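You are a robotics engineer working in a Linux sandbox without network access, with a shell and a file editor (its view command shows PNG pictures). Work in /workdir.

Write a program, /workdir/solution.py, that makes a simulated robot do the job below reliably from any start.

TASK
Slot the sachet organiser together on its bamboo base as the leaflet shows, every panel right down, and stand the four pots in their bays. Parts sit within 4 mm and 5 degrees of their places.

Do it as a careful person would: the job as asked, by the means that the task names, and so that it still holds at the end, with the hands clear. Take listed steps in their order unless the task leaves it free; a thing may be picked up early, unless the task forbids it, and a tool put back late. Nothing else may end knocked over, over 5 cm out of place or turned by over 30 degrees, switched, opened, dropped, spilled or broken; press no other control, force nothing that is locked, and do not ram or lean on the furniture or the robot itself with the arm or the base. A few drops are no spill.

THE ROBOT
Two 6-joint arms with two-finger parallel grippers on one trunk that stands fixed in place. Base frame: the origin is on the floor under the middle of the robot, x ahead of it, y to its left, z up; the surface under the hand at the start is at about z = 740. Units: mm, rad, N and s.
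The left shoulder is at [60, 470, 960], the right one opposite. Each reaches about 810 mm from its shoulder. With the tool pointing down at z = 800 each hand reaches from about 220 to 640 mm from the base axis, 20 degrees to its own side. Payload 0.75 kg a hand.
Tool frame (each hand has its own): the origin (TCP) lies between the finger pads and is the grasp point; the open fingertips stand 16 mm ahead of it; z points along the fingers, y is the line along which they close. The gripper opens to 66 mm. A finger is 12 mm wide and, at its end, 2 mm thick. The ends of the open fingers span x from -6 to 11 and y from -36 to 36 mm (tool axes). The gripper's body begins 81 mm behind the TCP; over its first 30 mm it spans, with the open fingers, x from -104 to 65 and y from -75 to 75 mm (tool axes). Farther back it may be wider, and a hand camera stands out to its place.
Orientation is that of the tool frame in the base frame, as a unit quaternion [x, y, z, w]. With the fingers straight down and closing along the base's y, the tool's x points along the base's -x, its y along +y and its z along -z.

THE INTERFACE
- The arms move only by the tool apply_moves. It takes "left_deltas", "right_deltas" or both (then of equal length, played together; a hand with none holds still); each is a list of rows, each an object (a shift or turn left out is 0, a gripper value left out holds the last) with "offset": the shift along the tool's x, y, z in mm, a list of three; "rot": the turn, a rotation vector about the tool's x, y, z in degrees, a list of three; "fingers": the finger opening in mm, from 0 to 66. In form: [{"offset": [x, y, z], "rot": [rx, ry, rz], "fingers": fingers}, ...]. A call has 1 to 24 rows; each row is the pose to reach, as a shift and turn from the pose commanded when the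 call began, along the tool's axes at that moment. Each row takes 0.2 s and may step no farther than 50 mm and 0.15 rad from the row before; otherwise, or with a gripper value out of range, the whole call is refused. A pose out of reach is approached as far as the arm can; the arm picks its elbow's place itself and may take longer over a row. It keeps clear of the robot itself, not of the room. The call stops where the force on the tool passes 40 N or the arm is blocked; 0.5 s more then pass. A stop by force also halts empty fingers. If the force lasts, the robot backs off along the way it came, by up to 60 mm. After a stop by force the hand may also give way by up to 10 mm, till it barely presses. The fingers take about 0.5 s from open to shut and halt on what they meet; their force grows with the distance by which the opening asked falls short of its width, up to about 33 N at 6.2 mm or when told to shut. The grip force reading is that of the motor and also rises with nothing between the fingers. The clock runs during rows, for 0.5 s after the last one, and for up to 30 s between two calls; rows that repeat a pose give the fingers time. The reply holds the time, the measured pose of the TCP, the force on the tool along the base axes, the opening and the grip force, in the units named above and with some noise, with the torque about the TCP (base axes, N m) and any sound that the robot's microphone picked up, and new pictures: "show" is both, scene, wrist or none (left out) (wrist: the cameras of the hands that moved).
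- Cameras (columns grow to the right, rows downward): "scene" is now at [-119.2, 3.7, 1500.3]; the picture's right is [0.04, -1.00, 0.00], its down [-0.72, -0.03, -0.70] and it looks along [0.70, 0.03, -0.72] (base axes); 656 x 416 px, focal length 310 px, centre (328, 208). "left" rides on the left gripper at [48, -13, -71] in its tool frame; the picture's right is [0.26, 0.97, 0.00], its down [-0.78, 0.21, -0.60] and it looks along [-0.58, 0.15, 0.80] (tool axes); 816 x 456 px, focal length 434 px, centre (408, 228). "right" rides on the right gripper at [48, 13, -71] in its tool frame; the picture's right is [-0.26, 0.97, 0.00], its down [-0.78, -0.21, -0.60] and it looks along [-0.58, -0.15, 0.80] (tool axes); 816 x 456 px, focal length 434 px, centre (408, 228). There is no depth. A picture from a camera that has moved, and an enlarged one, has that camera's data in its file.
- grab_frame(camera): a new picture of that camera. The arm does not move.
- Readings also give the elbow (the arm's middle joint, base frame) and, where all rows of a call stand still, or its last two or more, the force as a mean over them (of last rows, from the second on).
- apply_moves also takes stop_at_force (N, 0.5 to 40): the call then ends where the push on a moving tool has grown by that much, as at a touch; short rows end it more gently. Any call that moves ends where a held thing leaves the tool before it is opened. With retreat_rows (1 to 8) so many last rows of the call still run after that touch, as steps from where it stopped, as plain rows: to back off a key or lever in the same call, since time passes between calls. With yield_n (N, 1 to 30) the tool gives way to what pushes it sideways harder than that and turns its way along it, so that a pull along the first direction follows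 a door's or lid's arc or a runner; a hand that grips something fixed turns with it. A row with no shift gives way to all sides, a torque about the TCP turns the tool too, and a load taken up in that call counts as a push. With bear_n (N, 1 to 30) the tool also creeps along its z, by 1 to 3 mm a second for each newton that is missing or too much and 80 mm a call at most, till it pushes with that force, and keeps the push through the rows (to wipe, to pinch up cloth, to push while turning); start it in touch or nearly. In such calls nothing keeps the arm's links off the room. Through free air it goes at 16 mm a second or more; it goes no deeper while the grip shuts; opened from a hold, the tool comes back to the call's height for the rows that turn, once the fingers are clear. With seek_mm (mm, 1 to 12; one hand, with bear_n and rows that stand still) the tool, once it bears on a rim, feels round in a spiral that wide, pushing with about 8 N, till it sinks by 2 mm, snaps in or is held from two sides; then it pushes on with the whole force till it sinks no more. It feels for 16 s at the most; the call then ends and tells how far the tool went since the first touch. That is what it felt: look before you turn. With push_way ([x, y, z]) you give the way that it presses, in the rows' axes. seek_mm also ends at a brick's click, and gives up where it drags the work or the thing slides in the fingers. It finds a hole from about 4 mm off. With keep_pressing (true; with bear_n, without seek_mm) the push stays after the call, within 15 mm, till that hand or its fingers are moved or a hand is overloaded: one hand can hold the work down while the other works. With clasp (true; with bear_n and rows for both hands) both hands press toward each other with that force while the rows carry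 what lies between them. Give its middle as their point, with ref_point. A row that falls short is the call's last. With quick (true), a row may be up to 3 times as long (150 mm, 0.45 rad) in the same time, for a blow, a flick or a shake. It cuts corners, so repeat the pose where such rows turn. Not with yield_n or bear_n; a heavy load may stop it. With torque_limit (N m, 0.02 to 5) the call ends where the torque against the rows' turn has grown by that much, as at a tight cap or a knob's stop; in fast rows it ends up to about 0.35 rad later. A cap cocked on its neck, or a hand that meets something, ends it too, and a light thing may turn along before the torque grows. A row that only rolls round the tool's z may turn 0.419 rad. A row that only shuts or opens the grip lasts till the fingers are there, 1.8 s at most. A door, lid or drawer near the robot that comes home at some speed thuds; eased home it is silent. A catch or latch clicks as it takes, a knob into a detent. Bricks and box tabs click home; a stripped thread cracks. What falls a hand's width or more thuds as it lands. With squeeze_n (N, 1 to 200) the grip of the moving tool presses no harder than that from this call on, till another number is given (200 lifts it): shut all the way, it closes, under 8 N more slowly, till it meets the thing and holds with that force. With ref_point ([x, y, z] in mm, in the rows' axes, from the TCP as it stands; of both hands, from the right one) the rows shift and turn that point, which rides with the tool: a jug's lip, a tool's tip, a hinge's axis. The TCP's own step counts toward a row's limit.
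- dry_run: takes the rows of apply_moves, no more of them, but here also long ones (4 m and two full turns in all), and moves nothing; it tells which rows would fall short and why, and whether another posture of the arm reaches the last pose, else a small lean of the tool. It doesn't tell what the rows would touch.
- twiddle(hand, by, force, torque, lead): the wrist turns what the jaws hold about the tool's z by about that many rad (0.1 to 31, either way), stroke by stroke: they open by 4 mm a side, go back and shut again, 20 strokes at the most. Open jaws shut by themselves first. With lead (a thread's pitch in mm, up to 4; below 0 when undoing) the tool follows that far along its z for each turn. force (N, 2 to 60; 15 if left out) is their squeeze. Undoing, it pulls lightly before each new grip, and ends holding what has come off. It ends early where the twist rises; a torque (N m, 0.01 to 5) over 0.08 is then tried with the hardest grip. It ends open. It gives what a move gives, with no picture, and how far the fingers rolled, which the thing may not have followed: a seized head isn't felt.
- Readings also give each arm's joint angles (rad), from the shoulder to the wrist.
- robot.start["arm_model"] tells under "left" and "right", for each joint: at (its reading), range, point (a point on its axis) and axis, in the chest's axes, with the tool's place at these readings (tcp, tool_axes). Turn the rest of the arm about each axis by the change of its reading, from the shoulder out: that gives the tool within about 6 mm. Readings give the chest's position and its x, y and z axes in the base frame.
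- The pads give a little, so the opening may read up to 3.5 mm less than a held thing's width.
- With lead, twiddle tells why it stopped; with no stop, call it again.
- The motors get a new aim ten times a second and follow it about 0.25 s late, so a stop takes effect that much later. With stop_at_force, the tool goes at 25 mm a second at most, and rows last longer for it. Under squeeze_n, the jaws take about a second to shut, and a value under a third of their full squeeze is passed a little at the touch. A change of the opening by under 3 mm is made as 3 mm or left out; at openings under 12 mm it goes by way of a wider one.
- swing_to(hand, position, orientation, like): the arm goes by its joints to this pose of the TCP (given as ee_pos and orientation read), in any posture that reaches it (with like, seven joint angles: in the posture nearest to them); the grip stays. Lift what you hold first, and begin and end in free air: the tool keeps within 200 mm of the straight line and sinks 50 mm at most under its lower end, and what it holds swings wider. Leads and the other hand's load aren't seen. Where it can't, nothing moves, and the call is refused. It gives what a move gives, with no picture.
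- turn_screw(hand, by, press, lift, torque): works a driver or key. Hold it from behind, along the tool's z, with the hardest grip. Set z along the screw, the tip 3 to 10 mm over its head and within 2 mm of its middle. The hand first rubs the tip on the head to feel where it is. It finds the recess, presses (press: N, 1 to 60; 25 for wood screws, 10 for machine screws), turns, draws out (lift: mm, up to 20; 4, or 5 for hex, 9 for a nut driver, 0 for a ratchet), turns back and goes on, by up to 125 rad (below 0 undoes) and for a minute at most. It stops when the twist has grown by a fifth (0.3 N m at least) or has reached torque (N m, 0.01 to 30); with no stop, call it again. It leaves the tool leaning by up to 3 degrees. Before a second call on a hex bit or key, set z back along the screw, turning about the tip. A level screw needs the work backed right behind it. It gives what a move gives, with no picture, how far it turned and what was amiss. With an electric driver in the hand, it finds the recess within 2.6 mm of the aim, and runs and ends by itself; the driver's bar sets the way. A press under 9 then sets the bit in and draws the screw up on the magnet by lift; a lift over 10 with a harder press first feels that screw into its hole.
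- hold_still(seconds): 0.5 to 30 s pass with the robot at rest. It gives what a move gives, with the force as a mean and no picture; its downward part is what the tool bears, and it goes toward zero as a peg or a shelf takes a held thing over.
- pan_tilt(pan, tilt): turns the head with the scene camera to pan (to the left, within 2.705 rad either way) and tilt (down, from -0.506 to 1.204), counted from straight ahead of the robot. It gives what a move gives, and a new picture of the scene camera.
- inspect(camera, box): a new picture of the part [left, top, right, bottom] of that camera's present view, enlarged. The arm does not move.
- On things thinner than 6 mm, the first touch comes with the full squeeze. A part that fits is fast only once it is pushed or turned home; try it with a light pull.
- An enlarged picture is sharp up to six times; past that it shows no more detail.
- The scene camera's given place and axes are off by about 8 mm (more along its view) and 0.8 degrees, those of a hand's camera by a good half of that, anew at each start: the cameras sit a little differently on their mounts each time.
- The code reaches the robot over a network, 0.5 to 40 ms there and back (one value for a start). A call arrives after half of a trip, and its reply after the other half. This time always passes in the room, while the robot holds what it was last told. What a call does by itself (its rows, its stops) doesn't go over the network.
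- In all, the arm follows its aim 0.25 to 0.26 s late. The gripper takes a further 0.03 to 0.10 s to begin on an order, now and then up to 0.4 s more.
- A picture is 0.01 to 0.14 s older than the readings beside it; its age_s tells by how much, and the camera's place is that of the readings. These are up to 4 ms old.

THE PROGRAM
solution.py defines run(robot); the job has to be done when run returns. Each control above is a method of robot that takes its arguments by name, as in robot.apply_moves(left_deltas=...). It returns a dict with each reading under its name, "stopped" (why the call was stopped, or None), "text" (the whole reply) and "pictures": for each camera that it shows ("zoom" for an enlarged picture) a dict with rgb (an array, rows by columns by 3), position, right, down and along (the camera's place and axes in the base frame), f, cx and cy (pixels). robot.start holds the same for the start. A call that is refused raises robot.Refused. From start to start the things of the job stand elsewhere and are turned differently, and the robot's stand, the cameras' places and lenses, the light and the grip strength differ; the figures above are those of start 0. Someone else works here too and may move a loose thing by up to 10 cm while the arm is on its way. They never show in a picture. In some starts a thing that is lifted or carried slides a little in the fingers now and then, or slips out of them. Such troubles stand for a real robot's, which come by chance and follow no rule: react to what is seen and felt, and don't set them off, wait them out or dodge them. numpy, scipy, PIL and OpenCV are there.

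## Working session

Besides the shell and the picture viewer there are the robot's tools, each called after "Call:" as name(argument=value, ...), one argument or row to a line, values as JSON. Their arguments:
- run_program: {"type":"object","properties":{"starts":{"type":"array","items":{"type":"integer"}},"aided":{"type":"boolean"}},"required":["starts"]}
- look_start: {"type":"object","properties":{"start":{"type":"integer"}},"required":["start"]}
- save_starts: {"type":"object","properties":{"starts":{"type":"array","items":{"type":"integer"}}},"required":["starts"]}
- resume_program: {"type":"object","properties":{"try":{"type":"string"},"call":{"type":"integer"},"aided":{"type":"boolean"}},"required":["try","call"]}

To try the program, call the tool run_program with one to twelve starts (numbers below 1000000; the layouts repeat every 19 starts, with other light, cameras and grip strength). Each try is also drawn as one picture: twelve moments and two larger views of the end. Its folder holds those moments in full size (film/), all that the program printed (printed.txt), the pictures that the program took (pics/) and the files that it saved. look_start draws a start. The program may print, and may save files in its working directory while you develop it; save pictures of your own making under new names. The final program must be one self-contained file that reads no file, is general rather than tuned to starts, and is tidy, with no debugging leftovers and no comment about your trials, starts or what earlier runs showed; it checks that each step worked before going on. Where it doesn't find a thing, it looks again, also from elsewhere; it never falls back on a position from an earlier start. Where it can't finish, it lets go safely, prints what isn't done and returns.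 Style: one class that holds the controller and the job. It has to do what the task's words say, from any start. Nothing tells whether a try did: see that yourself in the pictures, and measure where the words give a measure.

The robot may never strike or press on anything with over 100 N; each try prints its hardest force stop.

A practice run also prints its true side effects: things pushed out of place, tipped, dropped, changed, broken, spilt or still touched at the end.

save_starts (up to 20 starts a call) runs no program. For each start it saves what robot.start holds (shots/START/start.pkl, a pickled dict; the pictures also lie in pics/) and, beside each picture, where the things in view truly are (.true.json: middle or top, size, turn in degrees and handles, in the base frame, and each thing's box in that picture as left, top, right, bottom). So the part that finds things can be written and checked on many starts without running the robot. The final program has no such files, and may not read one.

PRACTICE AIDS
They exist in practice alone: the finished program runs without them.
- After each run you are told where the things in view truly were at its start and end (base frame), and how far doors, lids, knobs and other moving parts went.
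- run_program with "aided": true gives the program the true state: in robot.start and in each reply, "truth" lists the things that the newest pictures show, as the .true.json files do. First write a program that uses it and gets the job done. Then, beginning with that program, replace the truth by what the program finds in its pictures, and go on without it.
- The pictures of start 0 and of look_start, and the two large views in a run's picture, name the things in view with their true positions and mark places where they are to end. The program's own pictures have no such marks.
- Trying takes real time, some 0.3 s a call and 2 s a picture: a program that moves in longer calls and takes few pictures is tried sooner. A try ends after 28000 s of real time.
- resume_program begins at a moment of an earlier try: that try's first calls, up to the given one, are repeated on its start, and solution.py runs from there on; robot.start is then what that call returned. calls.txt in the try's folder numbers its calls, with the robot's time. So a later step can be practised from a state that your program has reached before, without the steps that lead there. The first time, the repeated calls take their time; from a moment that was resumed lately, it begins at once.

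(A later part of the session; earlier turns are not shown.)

View /workdir/pics/all0.png

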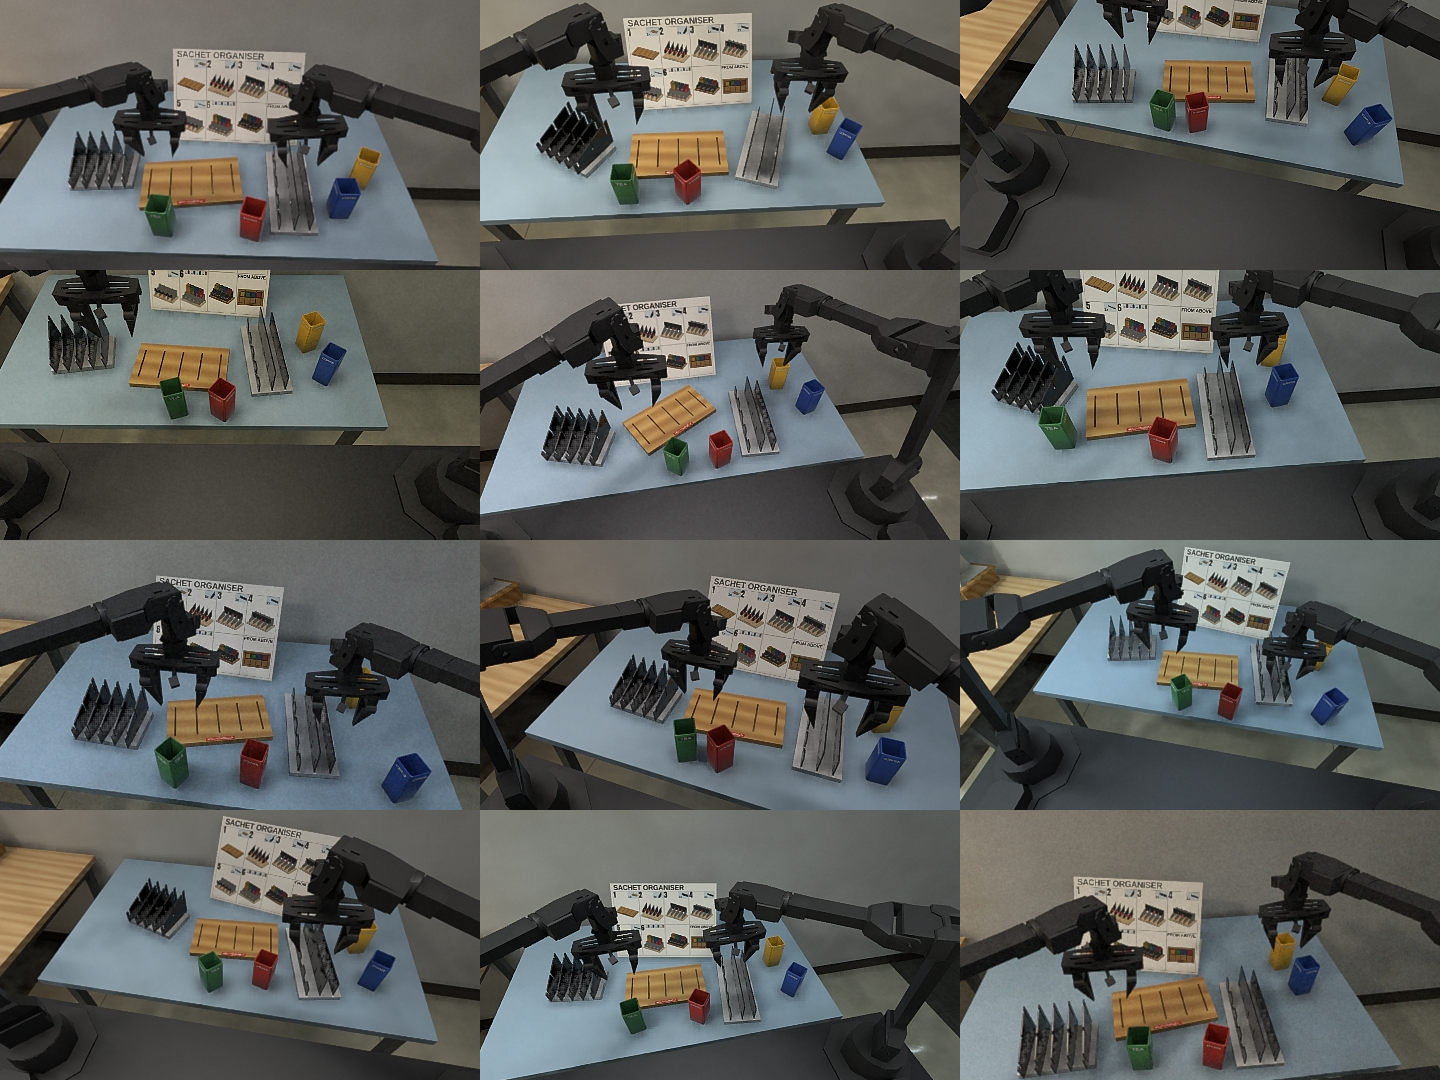

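```bash
cd /workdir; cat > solution.py <<'E'
import numpy as np
from scipy.spatial.transform import Rotation as Rot
def run(robot):
    r=robot.start
    for h,s in (('left',1),('right',-1)):
        r=robot.swing_to(hand=h,position=[300,s*480,1100],orientation=[0,1,0,0])
        print(r['text'])
    r=robot.pan_tilt(pan=0.0,tilt=0.75)
    print(r['text'])
    p=r['pictures']['scene']
    def px(P):
        d=np.array(P)-p['position']; z=d@p['along']
        return np.array([p['cx']+p['f']*(d@p['right'])/z,p['cy']+p['f']*(d@p['down'])/z])
    T=r['truth']
    print(T)
    if isinstance(T,dict): T=T['things']
    for t in T:
        b=t['box']
        if t['name']=='leaflet':
            r=robot.inspect(camera='scene',box=[b[0]-3,b[1]-3,b[2]+3,b[3]+3])
            print(r['text']); print({k:(v if k!='rgb' else v.shape) for k,v in r['pictures']['zoom'].items()})
        if t['name'] in('divider holder','wall holder','organiser base'):
            c=px(t['centre'])
            r=robot.inspect(camera='scene',box=[int(c[0]-60),int(c[1]-55),int(c[0]+60),int(c[1]+45)])
            print({k:(v if k!='rgb' else v.shape) for k,v in r['pictures']['zoom'].items()})
E
```

```text
(no output)
```

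Call:
run_program(
  starts=[0],
  aided=true,
)

```text
start 0: the program crashed; ended at 4 s after 3 calls; force stops 0; side effects: none; picture: runs/003_start0/film.png
truly, at the start (base frame, mm): organiser base middle [453.0, 147.0, 749.0], turned -83.0 degrees; organiser divider middle [483.0, 497.0, 800.0], turned -86.0 degrees; organiser divider middle [485.0, 459.0, 800.0], turned -86.0 degrees; organiser divider middle [487.0, 421.0, 800.0], turned -86.0 degrees; organiser divider middle [490.0, 383.0, 800.0], turned -86.0 degrees; organiser divider middle [492.0, 345.0, 800.0], turned -86.0 degrees; notched organiser wall middle [435.0, -105.0, 767.0], turned 0.0 degrees; low organiser wall middle [435.0, -185.0, 778.0], turned 0.0 degrees; tall organiser wall middle [435.0, -145.0, 790.0], turned 0.0 degrees; yellow sugar pot middle [476.0, -358.0, 799.0], turned 63.0 degrees; green tea pot middle [301.0, 203.0, 799.0], turned -95.0 degrees; blue coffee pot middle [368.0, -274.0, 799.0], turned 91.0 degrees; red straw pot middle [298.0, -32.0, 799.0], turned -17.0 degrees; wall holder middle [435.0, -145.0, 748.0], turned -90.0 degrees; divider holder middle [487.0, 421.0, 749.0], turned -86.0 degrees; leaflet middle [727.0, 16.0, 873.0], turned -93.0 degrees
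truly, at the end (base frame, mm): organiser base middle [453.0, 147.0, 749.0], turned -83.0 degrees; organiser divider middle [483.0, 497.0, 800.0], turned -86.0 degrees; organiser divider middle [485.0, 459.0, 800.0], turned -86.0 degrees; organiser divider middle [487.0, 421.0, 800.0], turned -86.0 degrees; organiser divider middle [490.0, 383.0, 800.0], turned -86.0 degrees; organiser divider middle [492.0, 345.0, 800.0], turned -86.0 degrees; notched organiser wall middle [435.0, -105.0, 767.0], turned 0.0 degrees; low organiser wall middle [435.0, -185.0, 778.0], turned 0.0 degrees; tall organiser wall middle [435.0, -145.0, 790.0], turned 0.0 degrees; yellow sugar pot middle [476.0, -358.0, 799.0], turned 63.0 degrees; green tea pot middle [301.0, 203.0, 799.0], turned -95.0 degrees; blue coffee pot middle [368.0, -274.0, 799.0], turned 91.0 degrees; red straw pot middle [298.0, -32.0, 799.0], turned -17.0 degrees; divider holder middle [487.0, 421.0, 749.0], turned -86.0 degrees
, 959.9]
chest axes: [[1.0, 0.0, 0.0], [0.0, 1.0, 0.0], [0.0, 0.0, 1.0]]
head pan, tilt: [0.002, 0.749]
[{'name': 'organiser base', 'centre': [453.0, 147.0, 749.0], 'size': [296.0, 168.0, 18.0], 'yaw': -83.0, 'tilt': 0, 'foot_top_z': [740.0, 758.0]}, {'name': 'organiser divider', 'centre': [483.0, 497.0, 800.0], 'size': [4.0, 152.0, 111.0], 'yaw': -86.0, 'tilt': 0, 'foot_top_z': [744.0, 855.0]}, {'name': 'organiser divider', 'centre': [485.0, 459.0, 800.0], 'size': [4.0, 152.0, 111.0], 'yaw': -86.0, 'tilt': 0, 'foot_top_z': [744.0, 855.0]}, {'name': 'organiser divider', 'centre': [487.0, 421.0, 800.0], 'size': [4.0, 152.0, 111.0], 'yaw': -86.0, 'tilt': 0, 'foot_top_z': [744.0, 855.0]}, {'name': 'organiser divider', 'centre': [490.0, 383.0, 800.0], 'size': [4.0, 152.0, 111.0], 'yaw': -86.0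, 'tilt': 0, 'foot_top_z': [744.0, 855.0]}, {'name': 'organiser divider', 'centre': [492.0, 345.0, 800.0], 'size': [4.0, 152.0, 111.0], 'yaw': -86.0, 'tilt': 0, 'foot_top_z': [744.0, 855.0]}, {'name': 'notched organiser wall', 'centre': [435.0, -105.0, 767.0], 'size': [276.0, 4.0, 46.0], 'yaw': 0.0, 'tilt': 0, 'foot_top_z': [744.0, 790.0]}, {'name': 'low organiser wall', 'centre': [435.0, -185.0, 778.0], 'size': [276.0, 4.0, 69.0], 'yaw': 0.0, 'tilt': 0, 'foot_top_z': [744.0, 813.0]}, {'name': 'tall organiser wall', 'centre': [435.0, -145.0, 790.0], 'size': [276.0, 4.0, 92.0], 'yaw': 0.0, 'tilt': 0, 'foot_top_z': [744.0, 836.0]}, {'name': 'yellow sugar pot', 'centre': [476.0, -358.0, 799.0], 'size': [55.0, 55.0, 118.0], 'yaw': 63.0, 'tilt': 0, 'foot_top_z': [740.0, 858.0]}, {'name': 'green tea pot', 'centre': [301.0, 203.0, 799.0], 'size': [55.0, 55.0, 118.0], 'yaw': -95.0, 'tilt': 0, 'foot_top_z': [740.0, 858.0]}, {'name': 'blue coffee pot', 'centre': [368.0, -274.0, 799.0], 'size': [55.0, 55.0, 118.0], 'yaw': 91.0, 'tilt': 0, 'foot_top_z': [740.0, 858.0]}, {'name': 'red straw pot', 'centre': [298.0, -32.0, 799.0], 'size': [55.0, 55.0, 118.0], 'yaw': -17.0, 'tilt': 0, 'foot_top_z': [740.0, 858.0]}, {'name': 'divider holder', 'centre': [487.0, 421.0, 749.0], 'size': [190.0, 130.0, 18.0], 'yaw': -86.0, 'tilt': 0, 'foot_top_z': [740.0, 758.0]}]
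Traceback (most recent call last):
  File "solution.py", line 18, in run
    b=t['box']
      ~^^^^^^^
KeyError: 'box'
```

```bash
cd /workdir; cat > solution.py <<'E'
import numpy as np
from scipy.spatial.transform import Rotation as Rot
def run(robot):
    r=robot.start
    T=r['truth']
    for h,s in (('left',1),('right',-1)):
        r=robot.swing_to(hand=h,position=[300,s*560,1150],orientation=[0,1,0,0])
        print(r['text'])
    r=robot.pan_tilt(pan=0.0,tilt=0.75)
    print(r['text'])
    p=r['pictures']['scene']
    def px(P):
        d=np.array(P)-p['position']; z=d@p['along']
        return np.array([p['cx']+p['f']*(d@p['right'])/z,p['cy']+p['f']*(d@p['down'])/z])
    c=px([727,16,873])
    r=robot.inspect(camera='scene',box=[int(c[0]-75),int(c[1]-55),int(c[0]+75),int(c[1]+55)])
    print(r['text']); print({k:(v if k!='rgb' else v.shape) for k,v in r['pictures']['zoom'].items()})
    for dx,dy in ((-35,-22),(35,-22),(-35,25),(35,25)):
        r=robot.inspect(camera='scene',box=[int(c[0]-40+dx),int(c[1]-27+dy),int(c[0]+40+dx),int(c[1]+27+dy)])
        print({k:(v if k!='rgb' else v.shape) for k,v in r['pictures']['zoom'].items()})
    for t in T:
        if t['name'] in('divider holder','wall holder','organiser base'):
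            c=px(t['centre'])
            r=robot.inspect(camera='scene',box=[int(c[0]-60),int(c[1]-55),int(c[0]+60),int(c[1]+45)])
            print({k:(v if k!='rgb' else v.shape) for k,v in r['pictures']['zoom'].items()})
E
```

```text
(no output)
```

Call:
run_program(
  starts=[0],
  aided=true,
)

```text
start 0: the program ran to its end; ended at 5 s after 11 calls; force stops 0; side effects: none; picture: runs/004_start0/film.png
truly, at the start (base frame, mm): organiser base middle [453.0, 147.0, 749.0], turned -83.0 degrees; organiser divider middle [483.0, 497.0, 800.0], turned -86.0 degrees; organiser divider middle [485.0, 459.0, 800.0], turned -86.0 degrees; organiser divider middle [487.0, 421.0, 800.0], turned -86.0 degrees; organiser divider middle [490.0, 383.0, 800.0], turned -86.0 degrees; organiser divider middle [492.0, 345.0, 800.0], turned -86.0 degrees; notched organiser wall middle [435.0, -105.0, 767.0], turned 0.0 degrees; low organiser wall middle [435.0, -185.0, 778.0], turned 0.0 degrees; tall organiser wall middle [435.0, -145.0, 790.0], turned 0.0 degrees; yellow sugar pot middle [476.0, -358.0, 799.0], turned 63.0 degrees; green tea pot middle [301.0, 203.0, 799.0], turned -95.0 degrees; blue coffee pot middle [368.0, -274.0, 799.0], turned 91.0 degrees; red straw pot middle [298.0, -32.0, 799.0], turned -17.0 degrees; wall holder middle [435.0, -145.0, 748.0], turned -90.0 degrees; divider holder middle [487.0, 421.0, 749.0], turned -86.0 degrees; leaflet middle [727.0, 16.0, 873.0], turned -93.0 degrees
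truly, at the end (base frame, mm): organiser base middle [453.0, 147.0, 749.0], turned -83.0 degrees; organiser divider middle [483.0, 497.0, 800.0], turned -86.0 degrees; organiser divider middle [485.0, 459.0, 800.0], turned -86.0 degrees; organiser divider middle [487.0, 421.0, 800.0], turned -86.0 degrees; organiser divider middle [490.0, 383.0, 800.0], turned -86.0 degrees; organiser divider middle [492.0, 345.0, 800.0], turned -86.0 degrees; notched organiser wall middle [435.0, -105.0, 767.0], turned 0.0 degrees; low organiser wall middle [435.0, -185.0, 778.0], turned 0.0 degrees; tall organiser wall middle [435.0, -145.0, 790.0], turned 0.0 degrees; yellow sugar pot middle [476.0, -358.0, 799.0], turned 63.0 degrees; green tea pot middle [301.0, 203.0, 799.0], turned -95.0 degrees; blue coffee pot middle [368.0, -274.0, 799.0], turned 91.0 degrees; red straw pot middle [298.0, -32.0, 799.0], turned -17.0 degrees
460.9, 1264.9]
chest position: [0.0, 0.1, 959.9]
chest axes: [[1.0, 0.0, 0.0], [0.0, 1.0, 0.0], [0.0, 0.0, 1.0]]
head pan, tilt: [0.0, 0.75]
3.78 times; it has an f, cx and cy of its own
{'position': array([-1.1650e+02, -1.0000e-01,  1.5048e+03]), 'right': array([-7.e-04, -1.e+00,  0.e+00]), 'down': array([-6.820e-01,  4.000e-04, -7.313e-01]), 'along': array([ 7.313e-01, -5.000e-04, -6.820e-01]), 'f': 1172.7, 'cx': 346.9, 'cy': 336.6, 'age_s': 0.037, 'rgb': (416, 656, 3)}
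{'position': array([-1.1650e+02, -1.0000e-01,  1.5048e+03]), 'right': array([-7.e-04, -1.e+00,  0.e+00]), 'down': array([-6.820e-01,  5.000e-04, -7.313e-01]), 'along': array([ 7.313e-01, -5.000e-04, -6.820e-01]), 'f': 2388.8, 'cx': 636.1, 'cy': 639.4, 'age_s': 0.023, 'rgb': (416, 656, 3)}
{'position': array([-1.1650e+02, -1.0000e-01,  1.5048e+03]), 'right': array([-7.e-04, -1.e+00,  0.e+00]), 'down': array([-6.820e-01,  5.000e-04, -7.313e-01]), 'along': array([ 7.313e-01, -5.000e-04, -6.820e-01]), 'f': 2388.8, 'cx': 96.9, 'cy': 639.4, 'age_s': 0.033, 'rgb': (416, 656, 3)}
{'position': array([-1.1650e+02, -1.0000e-01,  1.5048e+03]), 'right': array([-7.e-04, -1.e+00,  0.e+00]), 'down': array([-6.820e-01,  5.000e-04, -7.313e-01]), 'along': array([ 7.313e-01, -5.000e-04, -6.820e-01]), 'f': 2388.8, 'cx': 636.1, 'cy': 277.3, 'age_s': 0.02, 'rgb': (416, 656, 3)}
{'position': array([-1.1650e+02, -1.0000e-01,  1.5048e+03]), 'right': array([-7.e-04, -1.e+00,  0.e+00]), 'down': array([-6.820e-01,  5.000e-04, -7.313e-01]), 'along': array([ 7.313e-01, -5.000e-04, -6.820e-01]), 'f': 2388.8, 'cx': 96.9, 'cy': 277.3, 'age_s': 0.04, 'rgb': (416, 656, 3)}
{'position': array([-1.1650e+02, -1.0000e-01,  1.5048e+03]), 'right': array([-7.e-04, -1.e+00,  0.e+00]), 'down': array([-6.820e-01,  5.000e-04, -7.313e-01]), 'along': array([ 7.313e-01, -5.000e-04, -6.820e-01]), 'f': 1290.0, 'cx': 536.0, 'cy': 4.2, 'age_s': 0.026, 'rgb': (416, 656, 3)}
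{'position': array([-1.1650e+02, -1.0000e-01,  1.5048e+03]), 'right': array([-7.e-04, -1.e+00,  0.e+00]), 'down': array([-6.820e-01,  5.000e-04, -7.313e-01]), 'along': array([ 7.313e-01, -5.000e-04, -6.820e-01]), 'f': 1290.0, 'cx': 128.3, 'cy': -16.6, 'age_s': 0.036, 'rgb': (416, 656, 3)}
{'position': array([-1.1650e+02, -1.0000e-01,  1.5048e+03]), 'right': array([-7.e-04, -1.e+00,  0.e+00]), 'down': array([-6.820e-01,  5.000e-04, -7.313e-01]), 'along': array([ 7.313e-01, -5.000e-04, -6.820e-01]), 'f': 1290.0, 'cx': 897.9, 'cy': 41.6, 'age_s': 0.023, 'rgb': (416, 656, 3)}
```

```bash
cd /workdir; ls -R runs/004_start0; cat runs/004_start0/calls.txt; head -60 runs/004_start0/printed.txt
```

```text
runs/004_start0:
calls.txt
film
film.png
pics
printed.txt
solution.py

runs/004_start0/film:
00_0s.png
01_0s.png
02_0s.png
03_5s.png
04_5s.png
05_5s.png
06_5s.png
07_5s.png
08_5s.png
09_5s.png
10_5s.png
11_5s.png

runs/004_start0/pics:
000_left.json
000_left.png
000_right.json
000_right.png
000_scene.json
000_scene.png
003_scene.json
003_scene.png
004_zoom.json
004_zoom.png
005_zoom.json
005_zoom.png
006_zoom.json
006_zoom.png
007_zoom.json
007_zoom.png
008_zoom.json
008_zoom.png
009_zoom.json
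009_zoom.png
010_zoom.json
010_zoom.png
011_zoom.json
011_zoom.png
1 1.9 s swing_to
2 4.1 s swing_to
3 5.1 s pan_tilt
4 5.1 s inspect
5 5.1 s inspect
6 5.2 s inspect
7 5.2 s inspect
8 5.2 s inspect
9 5.2 s inspect
10 5.2 s inspect
11 5.2 s inspect
time_s: 1.9
left_ee_pos: [302.9, 559.4, 1145.4]
left_orientation: [0.001, 1.0, -0.002, -0.007]
left_contact_force: [4.8, 0.3, 3.0]
left_ft_torque: [0.02, -0.09, 0.1]
left_finger_gap: 66.0
left_grasp_force: 0.0
left_joint angles: [-0.351, -0.284, 0.0, 1.583, -0.002, 1.857, -0.353]
left_elbow: [35.1, 461.1, 1264.7]
right_ee_pos: [329.1, -127.2, 995.9]
right_orientation: [-0.003, 1.0, -0.008, -0.006]
right_contact_force: [0.6, 1.2, 0.5]
right_ft_torque: [-0.06, 0.08, 0.0]
right_finger_gap: 66.0
right_grasp_force: 0.2
right_joint angles: [0.906, 0.286, 0.0, 1.401, 0.0, 1.475, 0.899]
right_elbow: [148.0, -358.1, 1231.0]
chest position: [0.0, 0.1, 959.9]
chest axes: [[1.0, 0.0001, 0.0], [-0.0001, 1.0, 0.0], [0.0, 0.0, 1.0]]
head pan, tilt: [0.042, 0.801]
time_s: 4.1
left_ee_pos: [302.6, 559.3, 1145.2]
left_orientation: [0.001, 1.0, -0.002, -0.008]
left_contact_force: [3.7, 1.1, 2.6]
left_ft_torque: [-0.03, -0.07, 0.06]
left_finger_gap: 66.0
left_grasp_force: 0.0
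left_joint angles: [-0.351, -0.284, 0.0, 1.585, -0.002, 1.859, -0.354]
left_elbow: [35.1, 461.1, 1264.7]
right_ee_pos: [303.3, -559.7, 1145.3]
right_orientation: [-0.001, 1.0, 0.003, -0.007]
right_contact_force: [4.1, 0.1, 3.6]
right_ft_torque: [-0.03, -0.08, -0.1]
right_finger_gap: 66.0
right_grasp_force: 0.1
right_joint angles: [-0.353, -0.283, 0.0, 1.583, 0.0, 1.857, -0.356]
right_elbow: [34.8, -460.9, 1264.9]
chest position: [0.0, 0.1, 959.9]
chest axes: [[1.0, -0.0001, 0.0], [0.0001, 1.0, 0.0], [0.0, 0.0, 1.0]]
head pan, tilt: [0.042, 0.801]
time_s: 5.1
left_ee_pos: [302.5, 559.4, 1145.2]
left_orientation: [0.001, 1.0, -0.002, -0.008]
left_contact_force: [4.3, 0.1, 2.2]
left_ft_torque: [0.01, -0.06, 0.08]
left_finger_gap: 66.0
left_grasp_force: 0.1
left_joint angles: [-0.351, -0.284, 0.0, 1.585, -0.002, 1.859, -0.354]
left_elbow: [34.0, 461.1, 1265.0]
right_ee_pos: [303.1, -559.7, 1145.2]
right_orientation: [-0.001, 1.0, 0.003, -0.007]
right_contact_force: [4.5, 0.1, 3.4]
right_ft_torque: [-0.03, -0.09, -0.03]
right_finger_gap: 66.0
right_grasp_force: 0.1
right_joint angles: [-0.353, -0.284, 0.0, 1.583, 0.0, 1.859, -0.356]
right_elbow: [34.8, -460.9, 1264.9]
chest position: [0.0, 0.1, 959.9]
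chest axes: [[1.0, 0.0, 0.0], [0.0, 1.0, 0.0], [0.0, 0.0, 1.0]]
head pan, tilt: [0.0, 0.75]
```

```bash
cd /workdir; cat > mont.py <<'E'
import sys
from PIL import Image
def mont(files,out,cols=2,scale=1.0):
    ims=[Image.open(f).convert('RGB') for f in files]
    w=int(max(i.width for i in ims)*scale); h=int(max(i.height for i in ims)*scale)
    rows=(len(ims)+cols-1)//cols
    W=Image.new('RGB',(w*cols,h*rows))
    for k,im in enumerate(ims):
        W.paste(im.resize((int(im.width*scale),int(im.height*scale)),Image.LANCZOS),((k%cols)*w,(k//cols)*h))
    W.save(out)
if __name__=='__main__':
    mont(sys.argv[4:],sys.argv[1],int(sys.argv[2]),float(sys.argv[3]))
E
P=runs/004_start0/pics; python3 mont.py pics/m1.png 2 1.2 $P/00[5678]_zoom.png;  python3 mont.py pics/m2.png 2 1.2 $P/003_scene.png $P/009_zoom.png $P/01*_zoom.png
```

```text
(no output)
```

View /workdir/pics/m1.png

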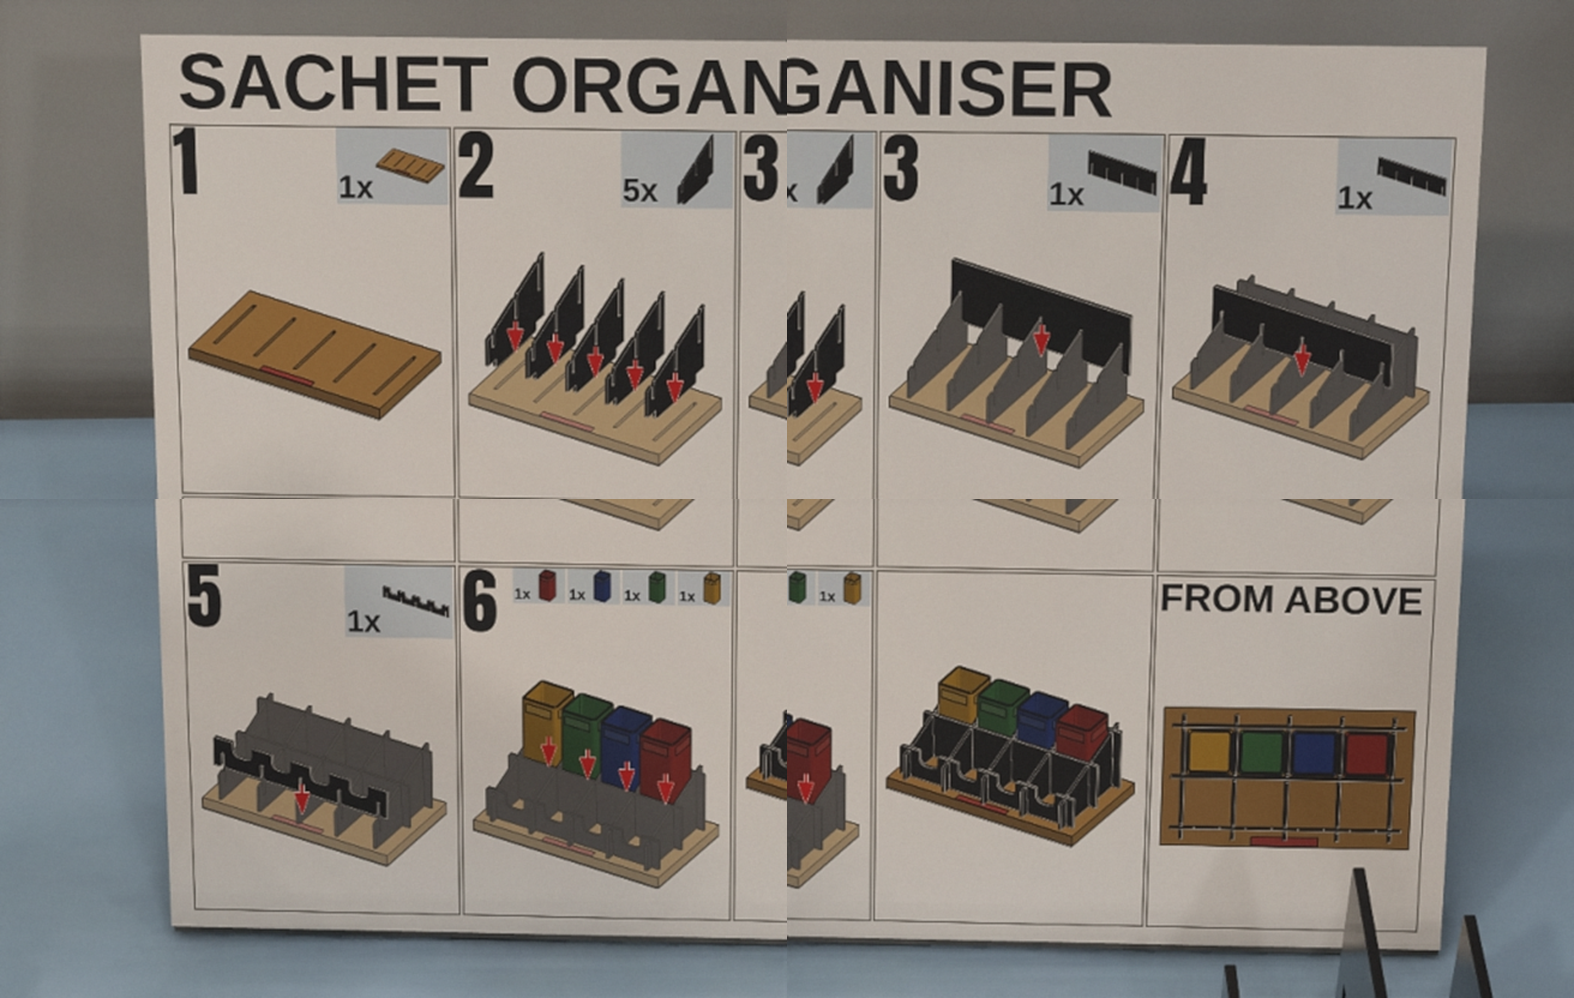

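View /workdir/pics/m2.png

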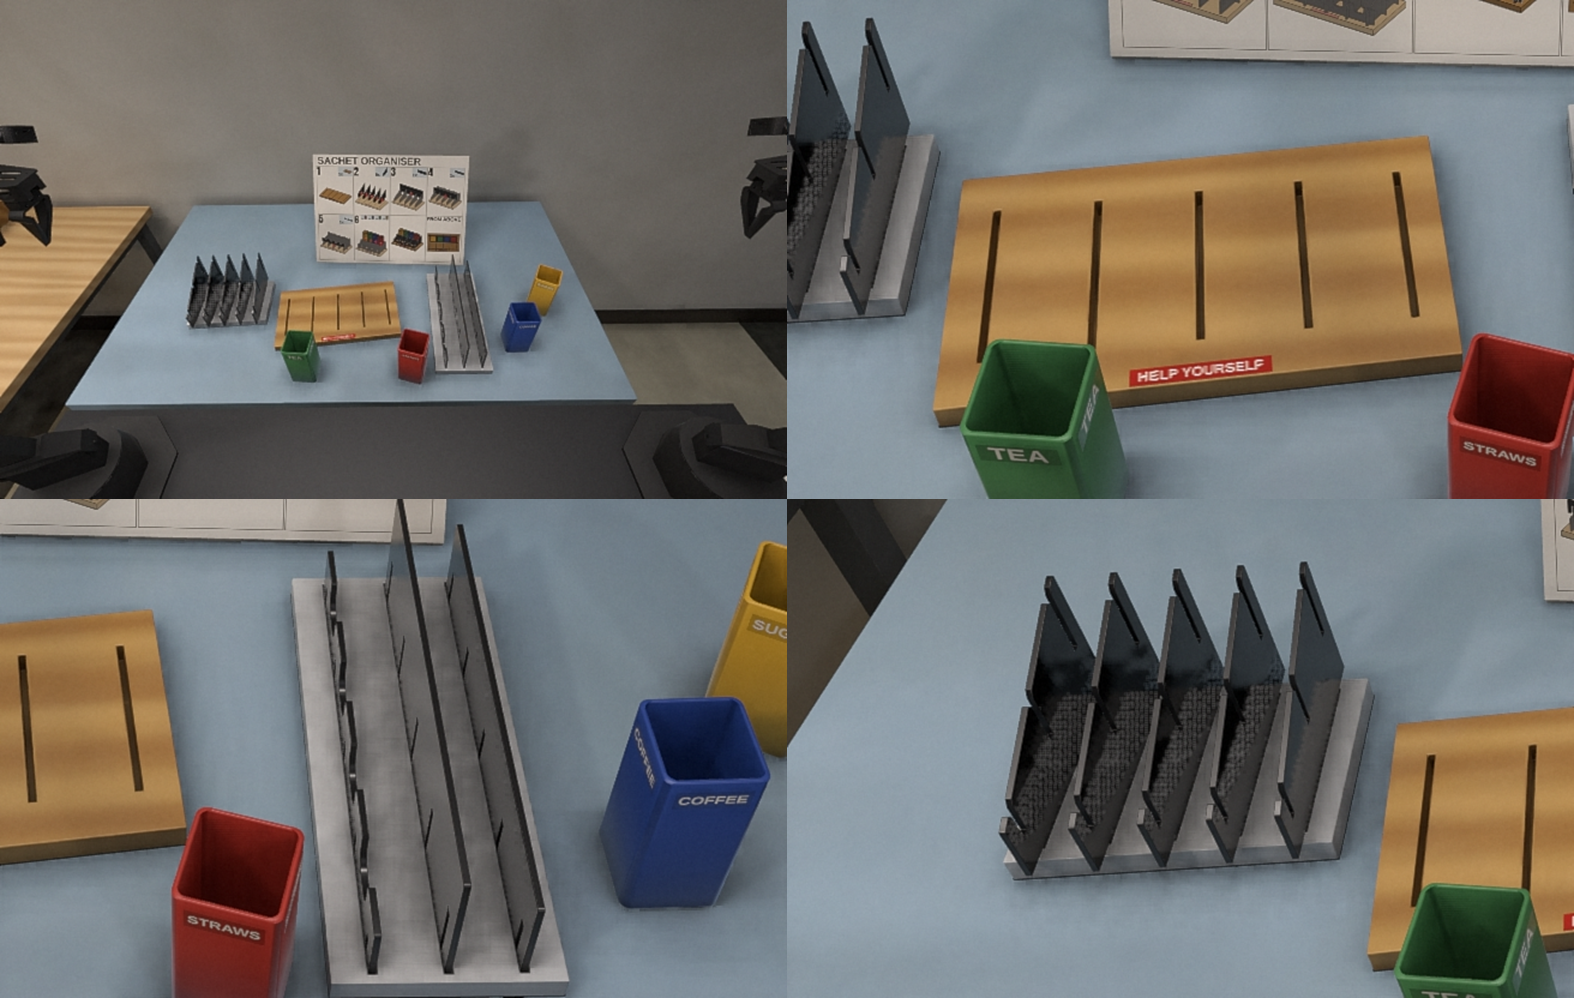

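View /workdir/runs/004_start0/film.png

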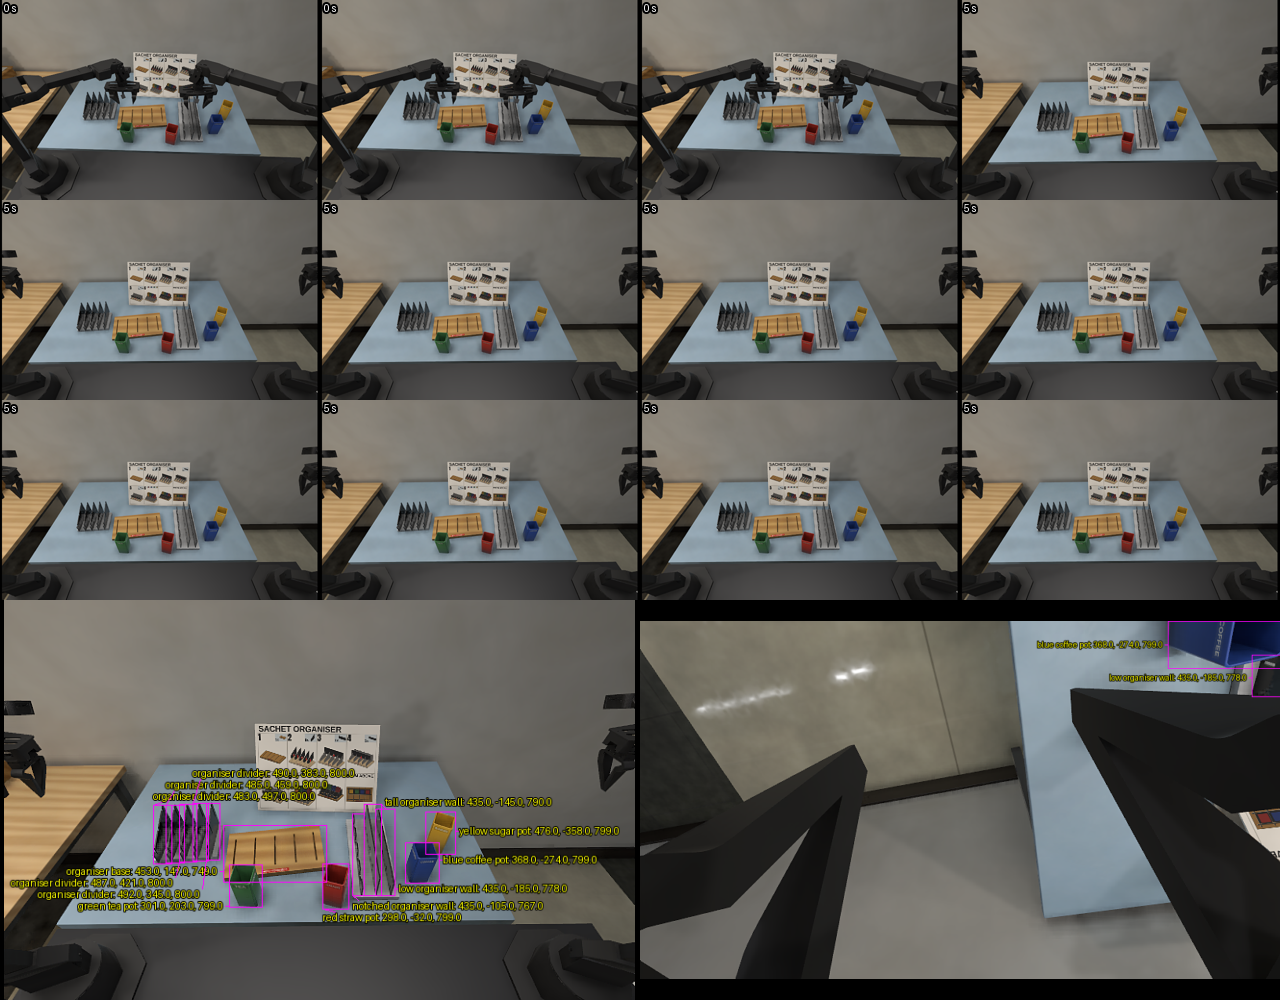

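```bash
cd /workdir; cat > lib0.py <<'E'
import numpy as np, pickle, os, time
from scipy.spatial.transform import Rotation as Rot
np.set_printoptions(precision=2,suppress=True,linewidth=200)
def down(yaw=0,pitch=0,roll=0):
    return Rot.from_euler('z',yaw,degrees=True).as_matrix()@Rot.from_euler('y',-pitch,degrees=True).as_matrix()@Rot.from_euler('x',roll,degrees=True).as_matrix()@np.diag([-1.,1,-1])
class B:
    def __init__(s,robot):
        s.robot=robot; s.r=robot.start; s.log=[]
        s.cmd={h:s.pose(h) for h in('left','right')}
        s.truth=robot.start.get('truth')
        s.rec('start',s.r)
    def rec(s,tag,r):
        d={k:v for k,v in r.items() if k not in('text',)}
        d['tag']=tag; d['cmd']={h:(c[0].copy(),c[1].copy()) for h,c in s.cmd.items()}
        s.log.append(d)
    def save(s):
        pickle.dump(s.log,open('log.pkl','wb'))
    def pose(s,h):
        return np.array(s.r[h+'_ee_pos'],float),Rot.from_quat(s.r[h+'_orientation']).as_matrix()
    def swing(s,h,p,R,tag='swing'):
        s.r=s.robot.swing_to(hand=h,position=[float(x) for x in p],orientation=[float(x) for x in Rot.from_matrix(R).as_quat()])
        s.cmd[h]=(np.array(p,float),R); s.rec(tag,s.r)
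    def move(s,h,p=None,R=None,f=None,step=40,rstep=0.13,hold=0,tag='move',**kw):
        p0,R0=s.cmd[h]
        p=p0 if p is None else np.array(p,float); R=R0 if R is None else R
        d=R0.T@(p-p0); w=Rot.from_matrix(R0.T@R).as_rotvec()
        n=int(max(1,np.ceil(np.linalg.norm(d)/step),np.ceil(np.linalg.norm(w)/rstep)))
        if n+hold>24:
            s.move(h,(p0+p)/2,R0@Rot.from_rotvec(w/2).as_matrix(),f,step,rstep,0)
            return s.move(h,p,R,f,step,rstep,hold,tag,**kw)
        rows=[]
        for k in list(range(1,n+1))+[n]*hold:
            row={'offset':[float(x) for x in d*k/n],'rot':[float(x) for x in np.degrees(w*k/n)]}
            if f is not None: row['fingers']=f
            rows.append(row)
        s.r=s.robot.apply_moves(**{h+'_deltas':rows},**kw)
        s.cmd[h]=(p,R)
        if s.r['stopped']:
            print('STOPPED',s.r['stopped']); s.cmd[h]=s.pose(h)
        s.rec(tag,s.r)
        return s.r
    def show(s,h,tag=''):
        p,R=s.pose(h); pc,Rc=s.cmd[h]
        print(tag,'t',s.r['time_s'],'p',p,'err',p-pc,'rot',np.degrees(Rot.from_matrix(R@Rc.T).as_rotvec()),'F',s.r[h+'_contact_force'],'gap',s.r[h+'_finger_gap'],s.r[h+'_grasp_force'])
    def grab(s,cam,tag='grab'):
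        r=s.robot.grab_frame(camera=cam); d=dict(s.r); d.update(r); s.rec(tag,d); return r['pictures'][cam]
    def zoom(s,cam,box,tag='zoom'):
        r=s.robot.inspect(camera=cam,box=[int(b) for b in box]); d=dict(s.r); d.update(r); d['cam']=cam; s.rec(tag,d); return r['pictures']['zoom']
    def T(s,name):
        return [t for t in s.truth if t['name']==name]
def px(p,P):
    d=np.array(P,float)-p['position']; z=d@p['along']
    return np.stack([p['cx']+p['f']*(d@p['right'])/z,p['cy']+p['f']*(d@p['down'])/z],-1)
E
cat > solution.py <<'E'
import sys,os,time; sys.path.insert(0,'/workdir')
from lib0 import *
def run(robot):
    print(os.getcwd())
    b=B(robot); t0=time.time()
    base=np.array(b.T('organiser base')[0]['centre'])
    b.swing('right',[300,-560,1150],down())
    h='left'
    b.move(h,[base[0]-40,base[1],1000],down(0,-20),f=66); b.show(h); b.grab(h)
    b.move(h,[base[0]-60,base[1],950],down(0,0)); b.show(h); b.grab(h)
    b.move(h,[base[0]-60,base[1],900],down(0,0),f=0); b.show(h); b.grab(h); b.grab('scene')
    p0=b.cmd[h][0].copy()
    for ax in range(3):
        for d in [1,2,3,4,5,6,5,4,3,2,1,0,-1,-2,0]:
            p=p0.copy(); p[ax]+=d
            b.move(h,p); b.show(h,'%d %d'%(ax,d))
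    for i in range(3):
        b.r=robot.hold_still(seconds=1); b.show(h,'still')
    print(b.r['text'])
    print(time.time()-t0)
    b.save()
E
```

```text
(no output)
```

Call:
run_program(
  starts=[0],
  aided=true,
)

```text
start 0: the program ran to its end; ended at 42 s after 56 calls; force stops 0; side effects: none; picture: runs/005_start0/film.png
truly, at the start (base frame, mm): organiser base middle [453.0, 147.0, 749.0], turned -83.0 degrees; organiser divider middle [483.0, 497.0, 800.0], turned -86.0 degrees; organiser divider middle [485.0, 459.0, 800.0], turned -86.0 degrees; organiser divider middle [487.0, 421.0, 800.0], turned -86.0 degrees; organiser divider middle [490.0, 383.0, 800.0], turned -86.0 degrees; organiser divider middle [492.0, 345.0, 800.0], turned -86.0 degrees; notched organiser wall middle [435.0, -105.0, 767.0], turned 0.0 degrees; low organiser wall middle [435.0, -185.0, 778.0], turned 0.0 degrees; tall organiser wall middle [435.0, -145.0, 790.0], turned 0.0 degrees; yellow sugar pot middle [476.0, -358.0, 799.0], turned 63.0 degrees; green tea pot middle [301.0, 203.0, 799.0], turned -95.0 degrees; blue coffee pot middle [368.0, -274.0, 799.0], turned 91.0 degrees; red straw pot middle [298.0, -32.0, 799.0], turned -17.0 degrees; wall holder middle [435.0, -145.0, 748.0], turned -90.0 degrees; divider holder middle [487.0, 421.0, 749.0], turned -86.0 degrees; leaflet middle [727.0, 16.0, 873.0], turned -93.0 degrees
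truly, at the end (base frame, mm): organiser base middle [453.0, 147.0, 749.0], turned -83.0 degrees; organiser divider middle [483.0, 497.0, 800.0], turned -86.0 degrees; organiser divider middle [485.0, 459.0, 800.0], turned -86.0 degrees; organiser divider middle [487.0, 421.0, 800.0], turned -86.0 degrees; organiser divider middle [490.0, 383.0, 800.0], turned -86.0 degrees; organiser divider middle [492.0, 345.0, 800.0], turned -86.0 degrees; notched organiser wall middle [435.0, -105.0, 767.0], turned 0.0 degrees; low organiser wall middle [435.0, -185.0, 778.0], turned 0.0 degrees; tall organiser wall middle [435.0, -145.0, 790.0], turned 0.0 degrees; yellow sugar pot middle [476.0, -358.0, 799.0], turned 63.0 degrees; green tea pot middle [301.0, 203.0, 799.0], turned -95.0 degrees; blue coffee pot middle [368.0, -274.0, 799.0], turned 91.0 degrees; red straw pot middle [298.0, -32.0, 799.0], turned -17.0 degrees; wall holder middle [435.0, -145.0, 748.0], turned -90.0 degrees; divider holder middle [487.0, 421.0, 749.0], turned -86.0 degrees; leaflet middle [727.0, 16.0, 873.0], turned -93.0 degrees
4 t 29.7 p [392.8 149.5 899.4] err [-0.2  2.5 -4.6] rot [ 0.69  0.46 -0.11] F [-1.3, 1.3, -1.9] gap 0.0 23.3
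2 5 t 30.4 p [392.4 149.8 899.6] err [-0.6  2.8 -5.4] rot [ 0.8   0.57 -0.11] F [-1.4, 1.2, -1.7] gap 0.0 23.4
2 6 t 31.1 p [391.9 149.7 899.8] err [-1.1  2.7 -6.2] rot [ 0.8   0.69 -0.11] F [0.1, 0.5, -2.2] gap 0.0 23.4
2 5 t 31.9 p [392.  149.6 900. ] err [-1.   2.6 -5. ] rot [ 0.8   0.69 -0.11] F [-2.0, 0.9, -1.4] gap 0.0 23.0
2 4 t 32.5 p [392.2 149.5 900.1] err [-0.8  2.5 -3.9] rot [ 0.8   0.57 -0.11] F [-1.2, 1.0, -1.7] gap 0.0 23.2
2 3 t 33.3 p [392.8 149.3 900.1] err [-0.2  2.3 -2.9] rot [ 0.69  0.46 -0.11] F [-1.5, 0.6, -0.6] gap 0.0 22.7
2 2 t 34.0 p [393.3 148.7 900.1] err [ 0.3  1.7 -1.9] rot [ 0.46  0.34 -0.11] F [0.5, -0.1, -0.1] gap 0.0 23.1
2 1 t 34.7 p [393.8 148.3 900.1] err [ 0.8  1.3 -0.9] rot [ 0.46  0.23 -0.23] F [-0.4, 1.2, -0.7] gap 0.0 23.1
2 0 t 35.4 p [394.  147.8 900.3] err [1.  0.8 0.3] rot [ 0.34  0.11 -0.23] F [-1.8, 0.2, -0.5] gap 0.0 23.2
2 -1 t 36.1 p [394.5 147.3 900.2] err [1.5 0.3 1.2] rot [ 0.23  0.   -0.23] F [0.9, 0.8, -0.3] gap 0.0 23.3
2 -2 t 36.8 p [394.8 146.9 900.3] err [ 1.8 -0.1  2.3] rot [ 0.   -0.11 -0.23] F [-0.8, -0.2, 1.7] gap 0.0 22.5
2 0 t 37.5 p [394.5 147.2 900.2] err [1.5 0.2 0.2] rot [ 0.11  0.   -0.23] F [0.3, 0.3, 0.5] gap 0.0 22.9
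still t 39.0 p [394.4 147.2 900.2] err [1.4 0.2 0.2] rot [ 0.11  0.   -0.23] F [-0.7, -0.5, -0.5] gap 0.0 22.9
still t 40.5 p [394.3 147.2 900.1] err [1.3 0.2 0.1] rot [ 0.11  0.   -0.23] F [-0.5, -0.6, 0.6] gap 0.0 22.8
still t 42.0 p [394.3 147.2 900.1] err [1.3 0.2 0.1] rot [ 0.23  0.   -0.23] F [0.8, -0.3, 0.4] gap 0.0 23.8
time_s: 42.0
left_ee_pos: [394.3, 147.2, 900.1]
left_orientation: [0.002, 1.0, 0.002, 0.0]
left_contact_force: [0.8, -0.3, 0.4]
left_mean force: [0.24, 0.07, 0.25]
left_ft_torque: [-0.04, -0.01, -0.04]
left_finger_gap: 0.0
left_grasp_force: 23.8
left_joint angles: [0.768, 0.449, 0.0, 1.478, -0.002, 1.216, 0.766]
left_elbow: [192.0, 342.0, 1203.9]
right_ee_pos: [301.4, -559.6, 1145.2]
right_orientation: [-0.001, 1.0, 0.002, -0.008]
right_contact_force: [0.8, -0.2, -0.3]
right_mean force: [1.34, -0.16, 0.22]
right_ft_torque: [-0.01, 0.03, -0.02]
right_finger_gap: 66.0
right_grasp_force: 0.1
right_joint angles: [-0.354, -0.288, 0.0, 1.588, -0.002, 1.859, -0.356]
right_elbow: [34.0, -459.9, 1265.0]
chest position: [0.0, 0.1, 959.9]
chest axes: [[1.0, 0.0, 0.0], [0.0, 1.0, 0.0], [0.0, 0.0, 1.0]]
head pan, tilt: [0.042, 0.801]
44.57784819602966
```

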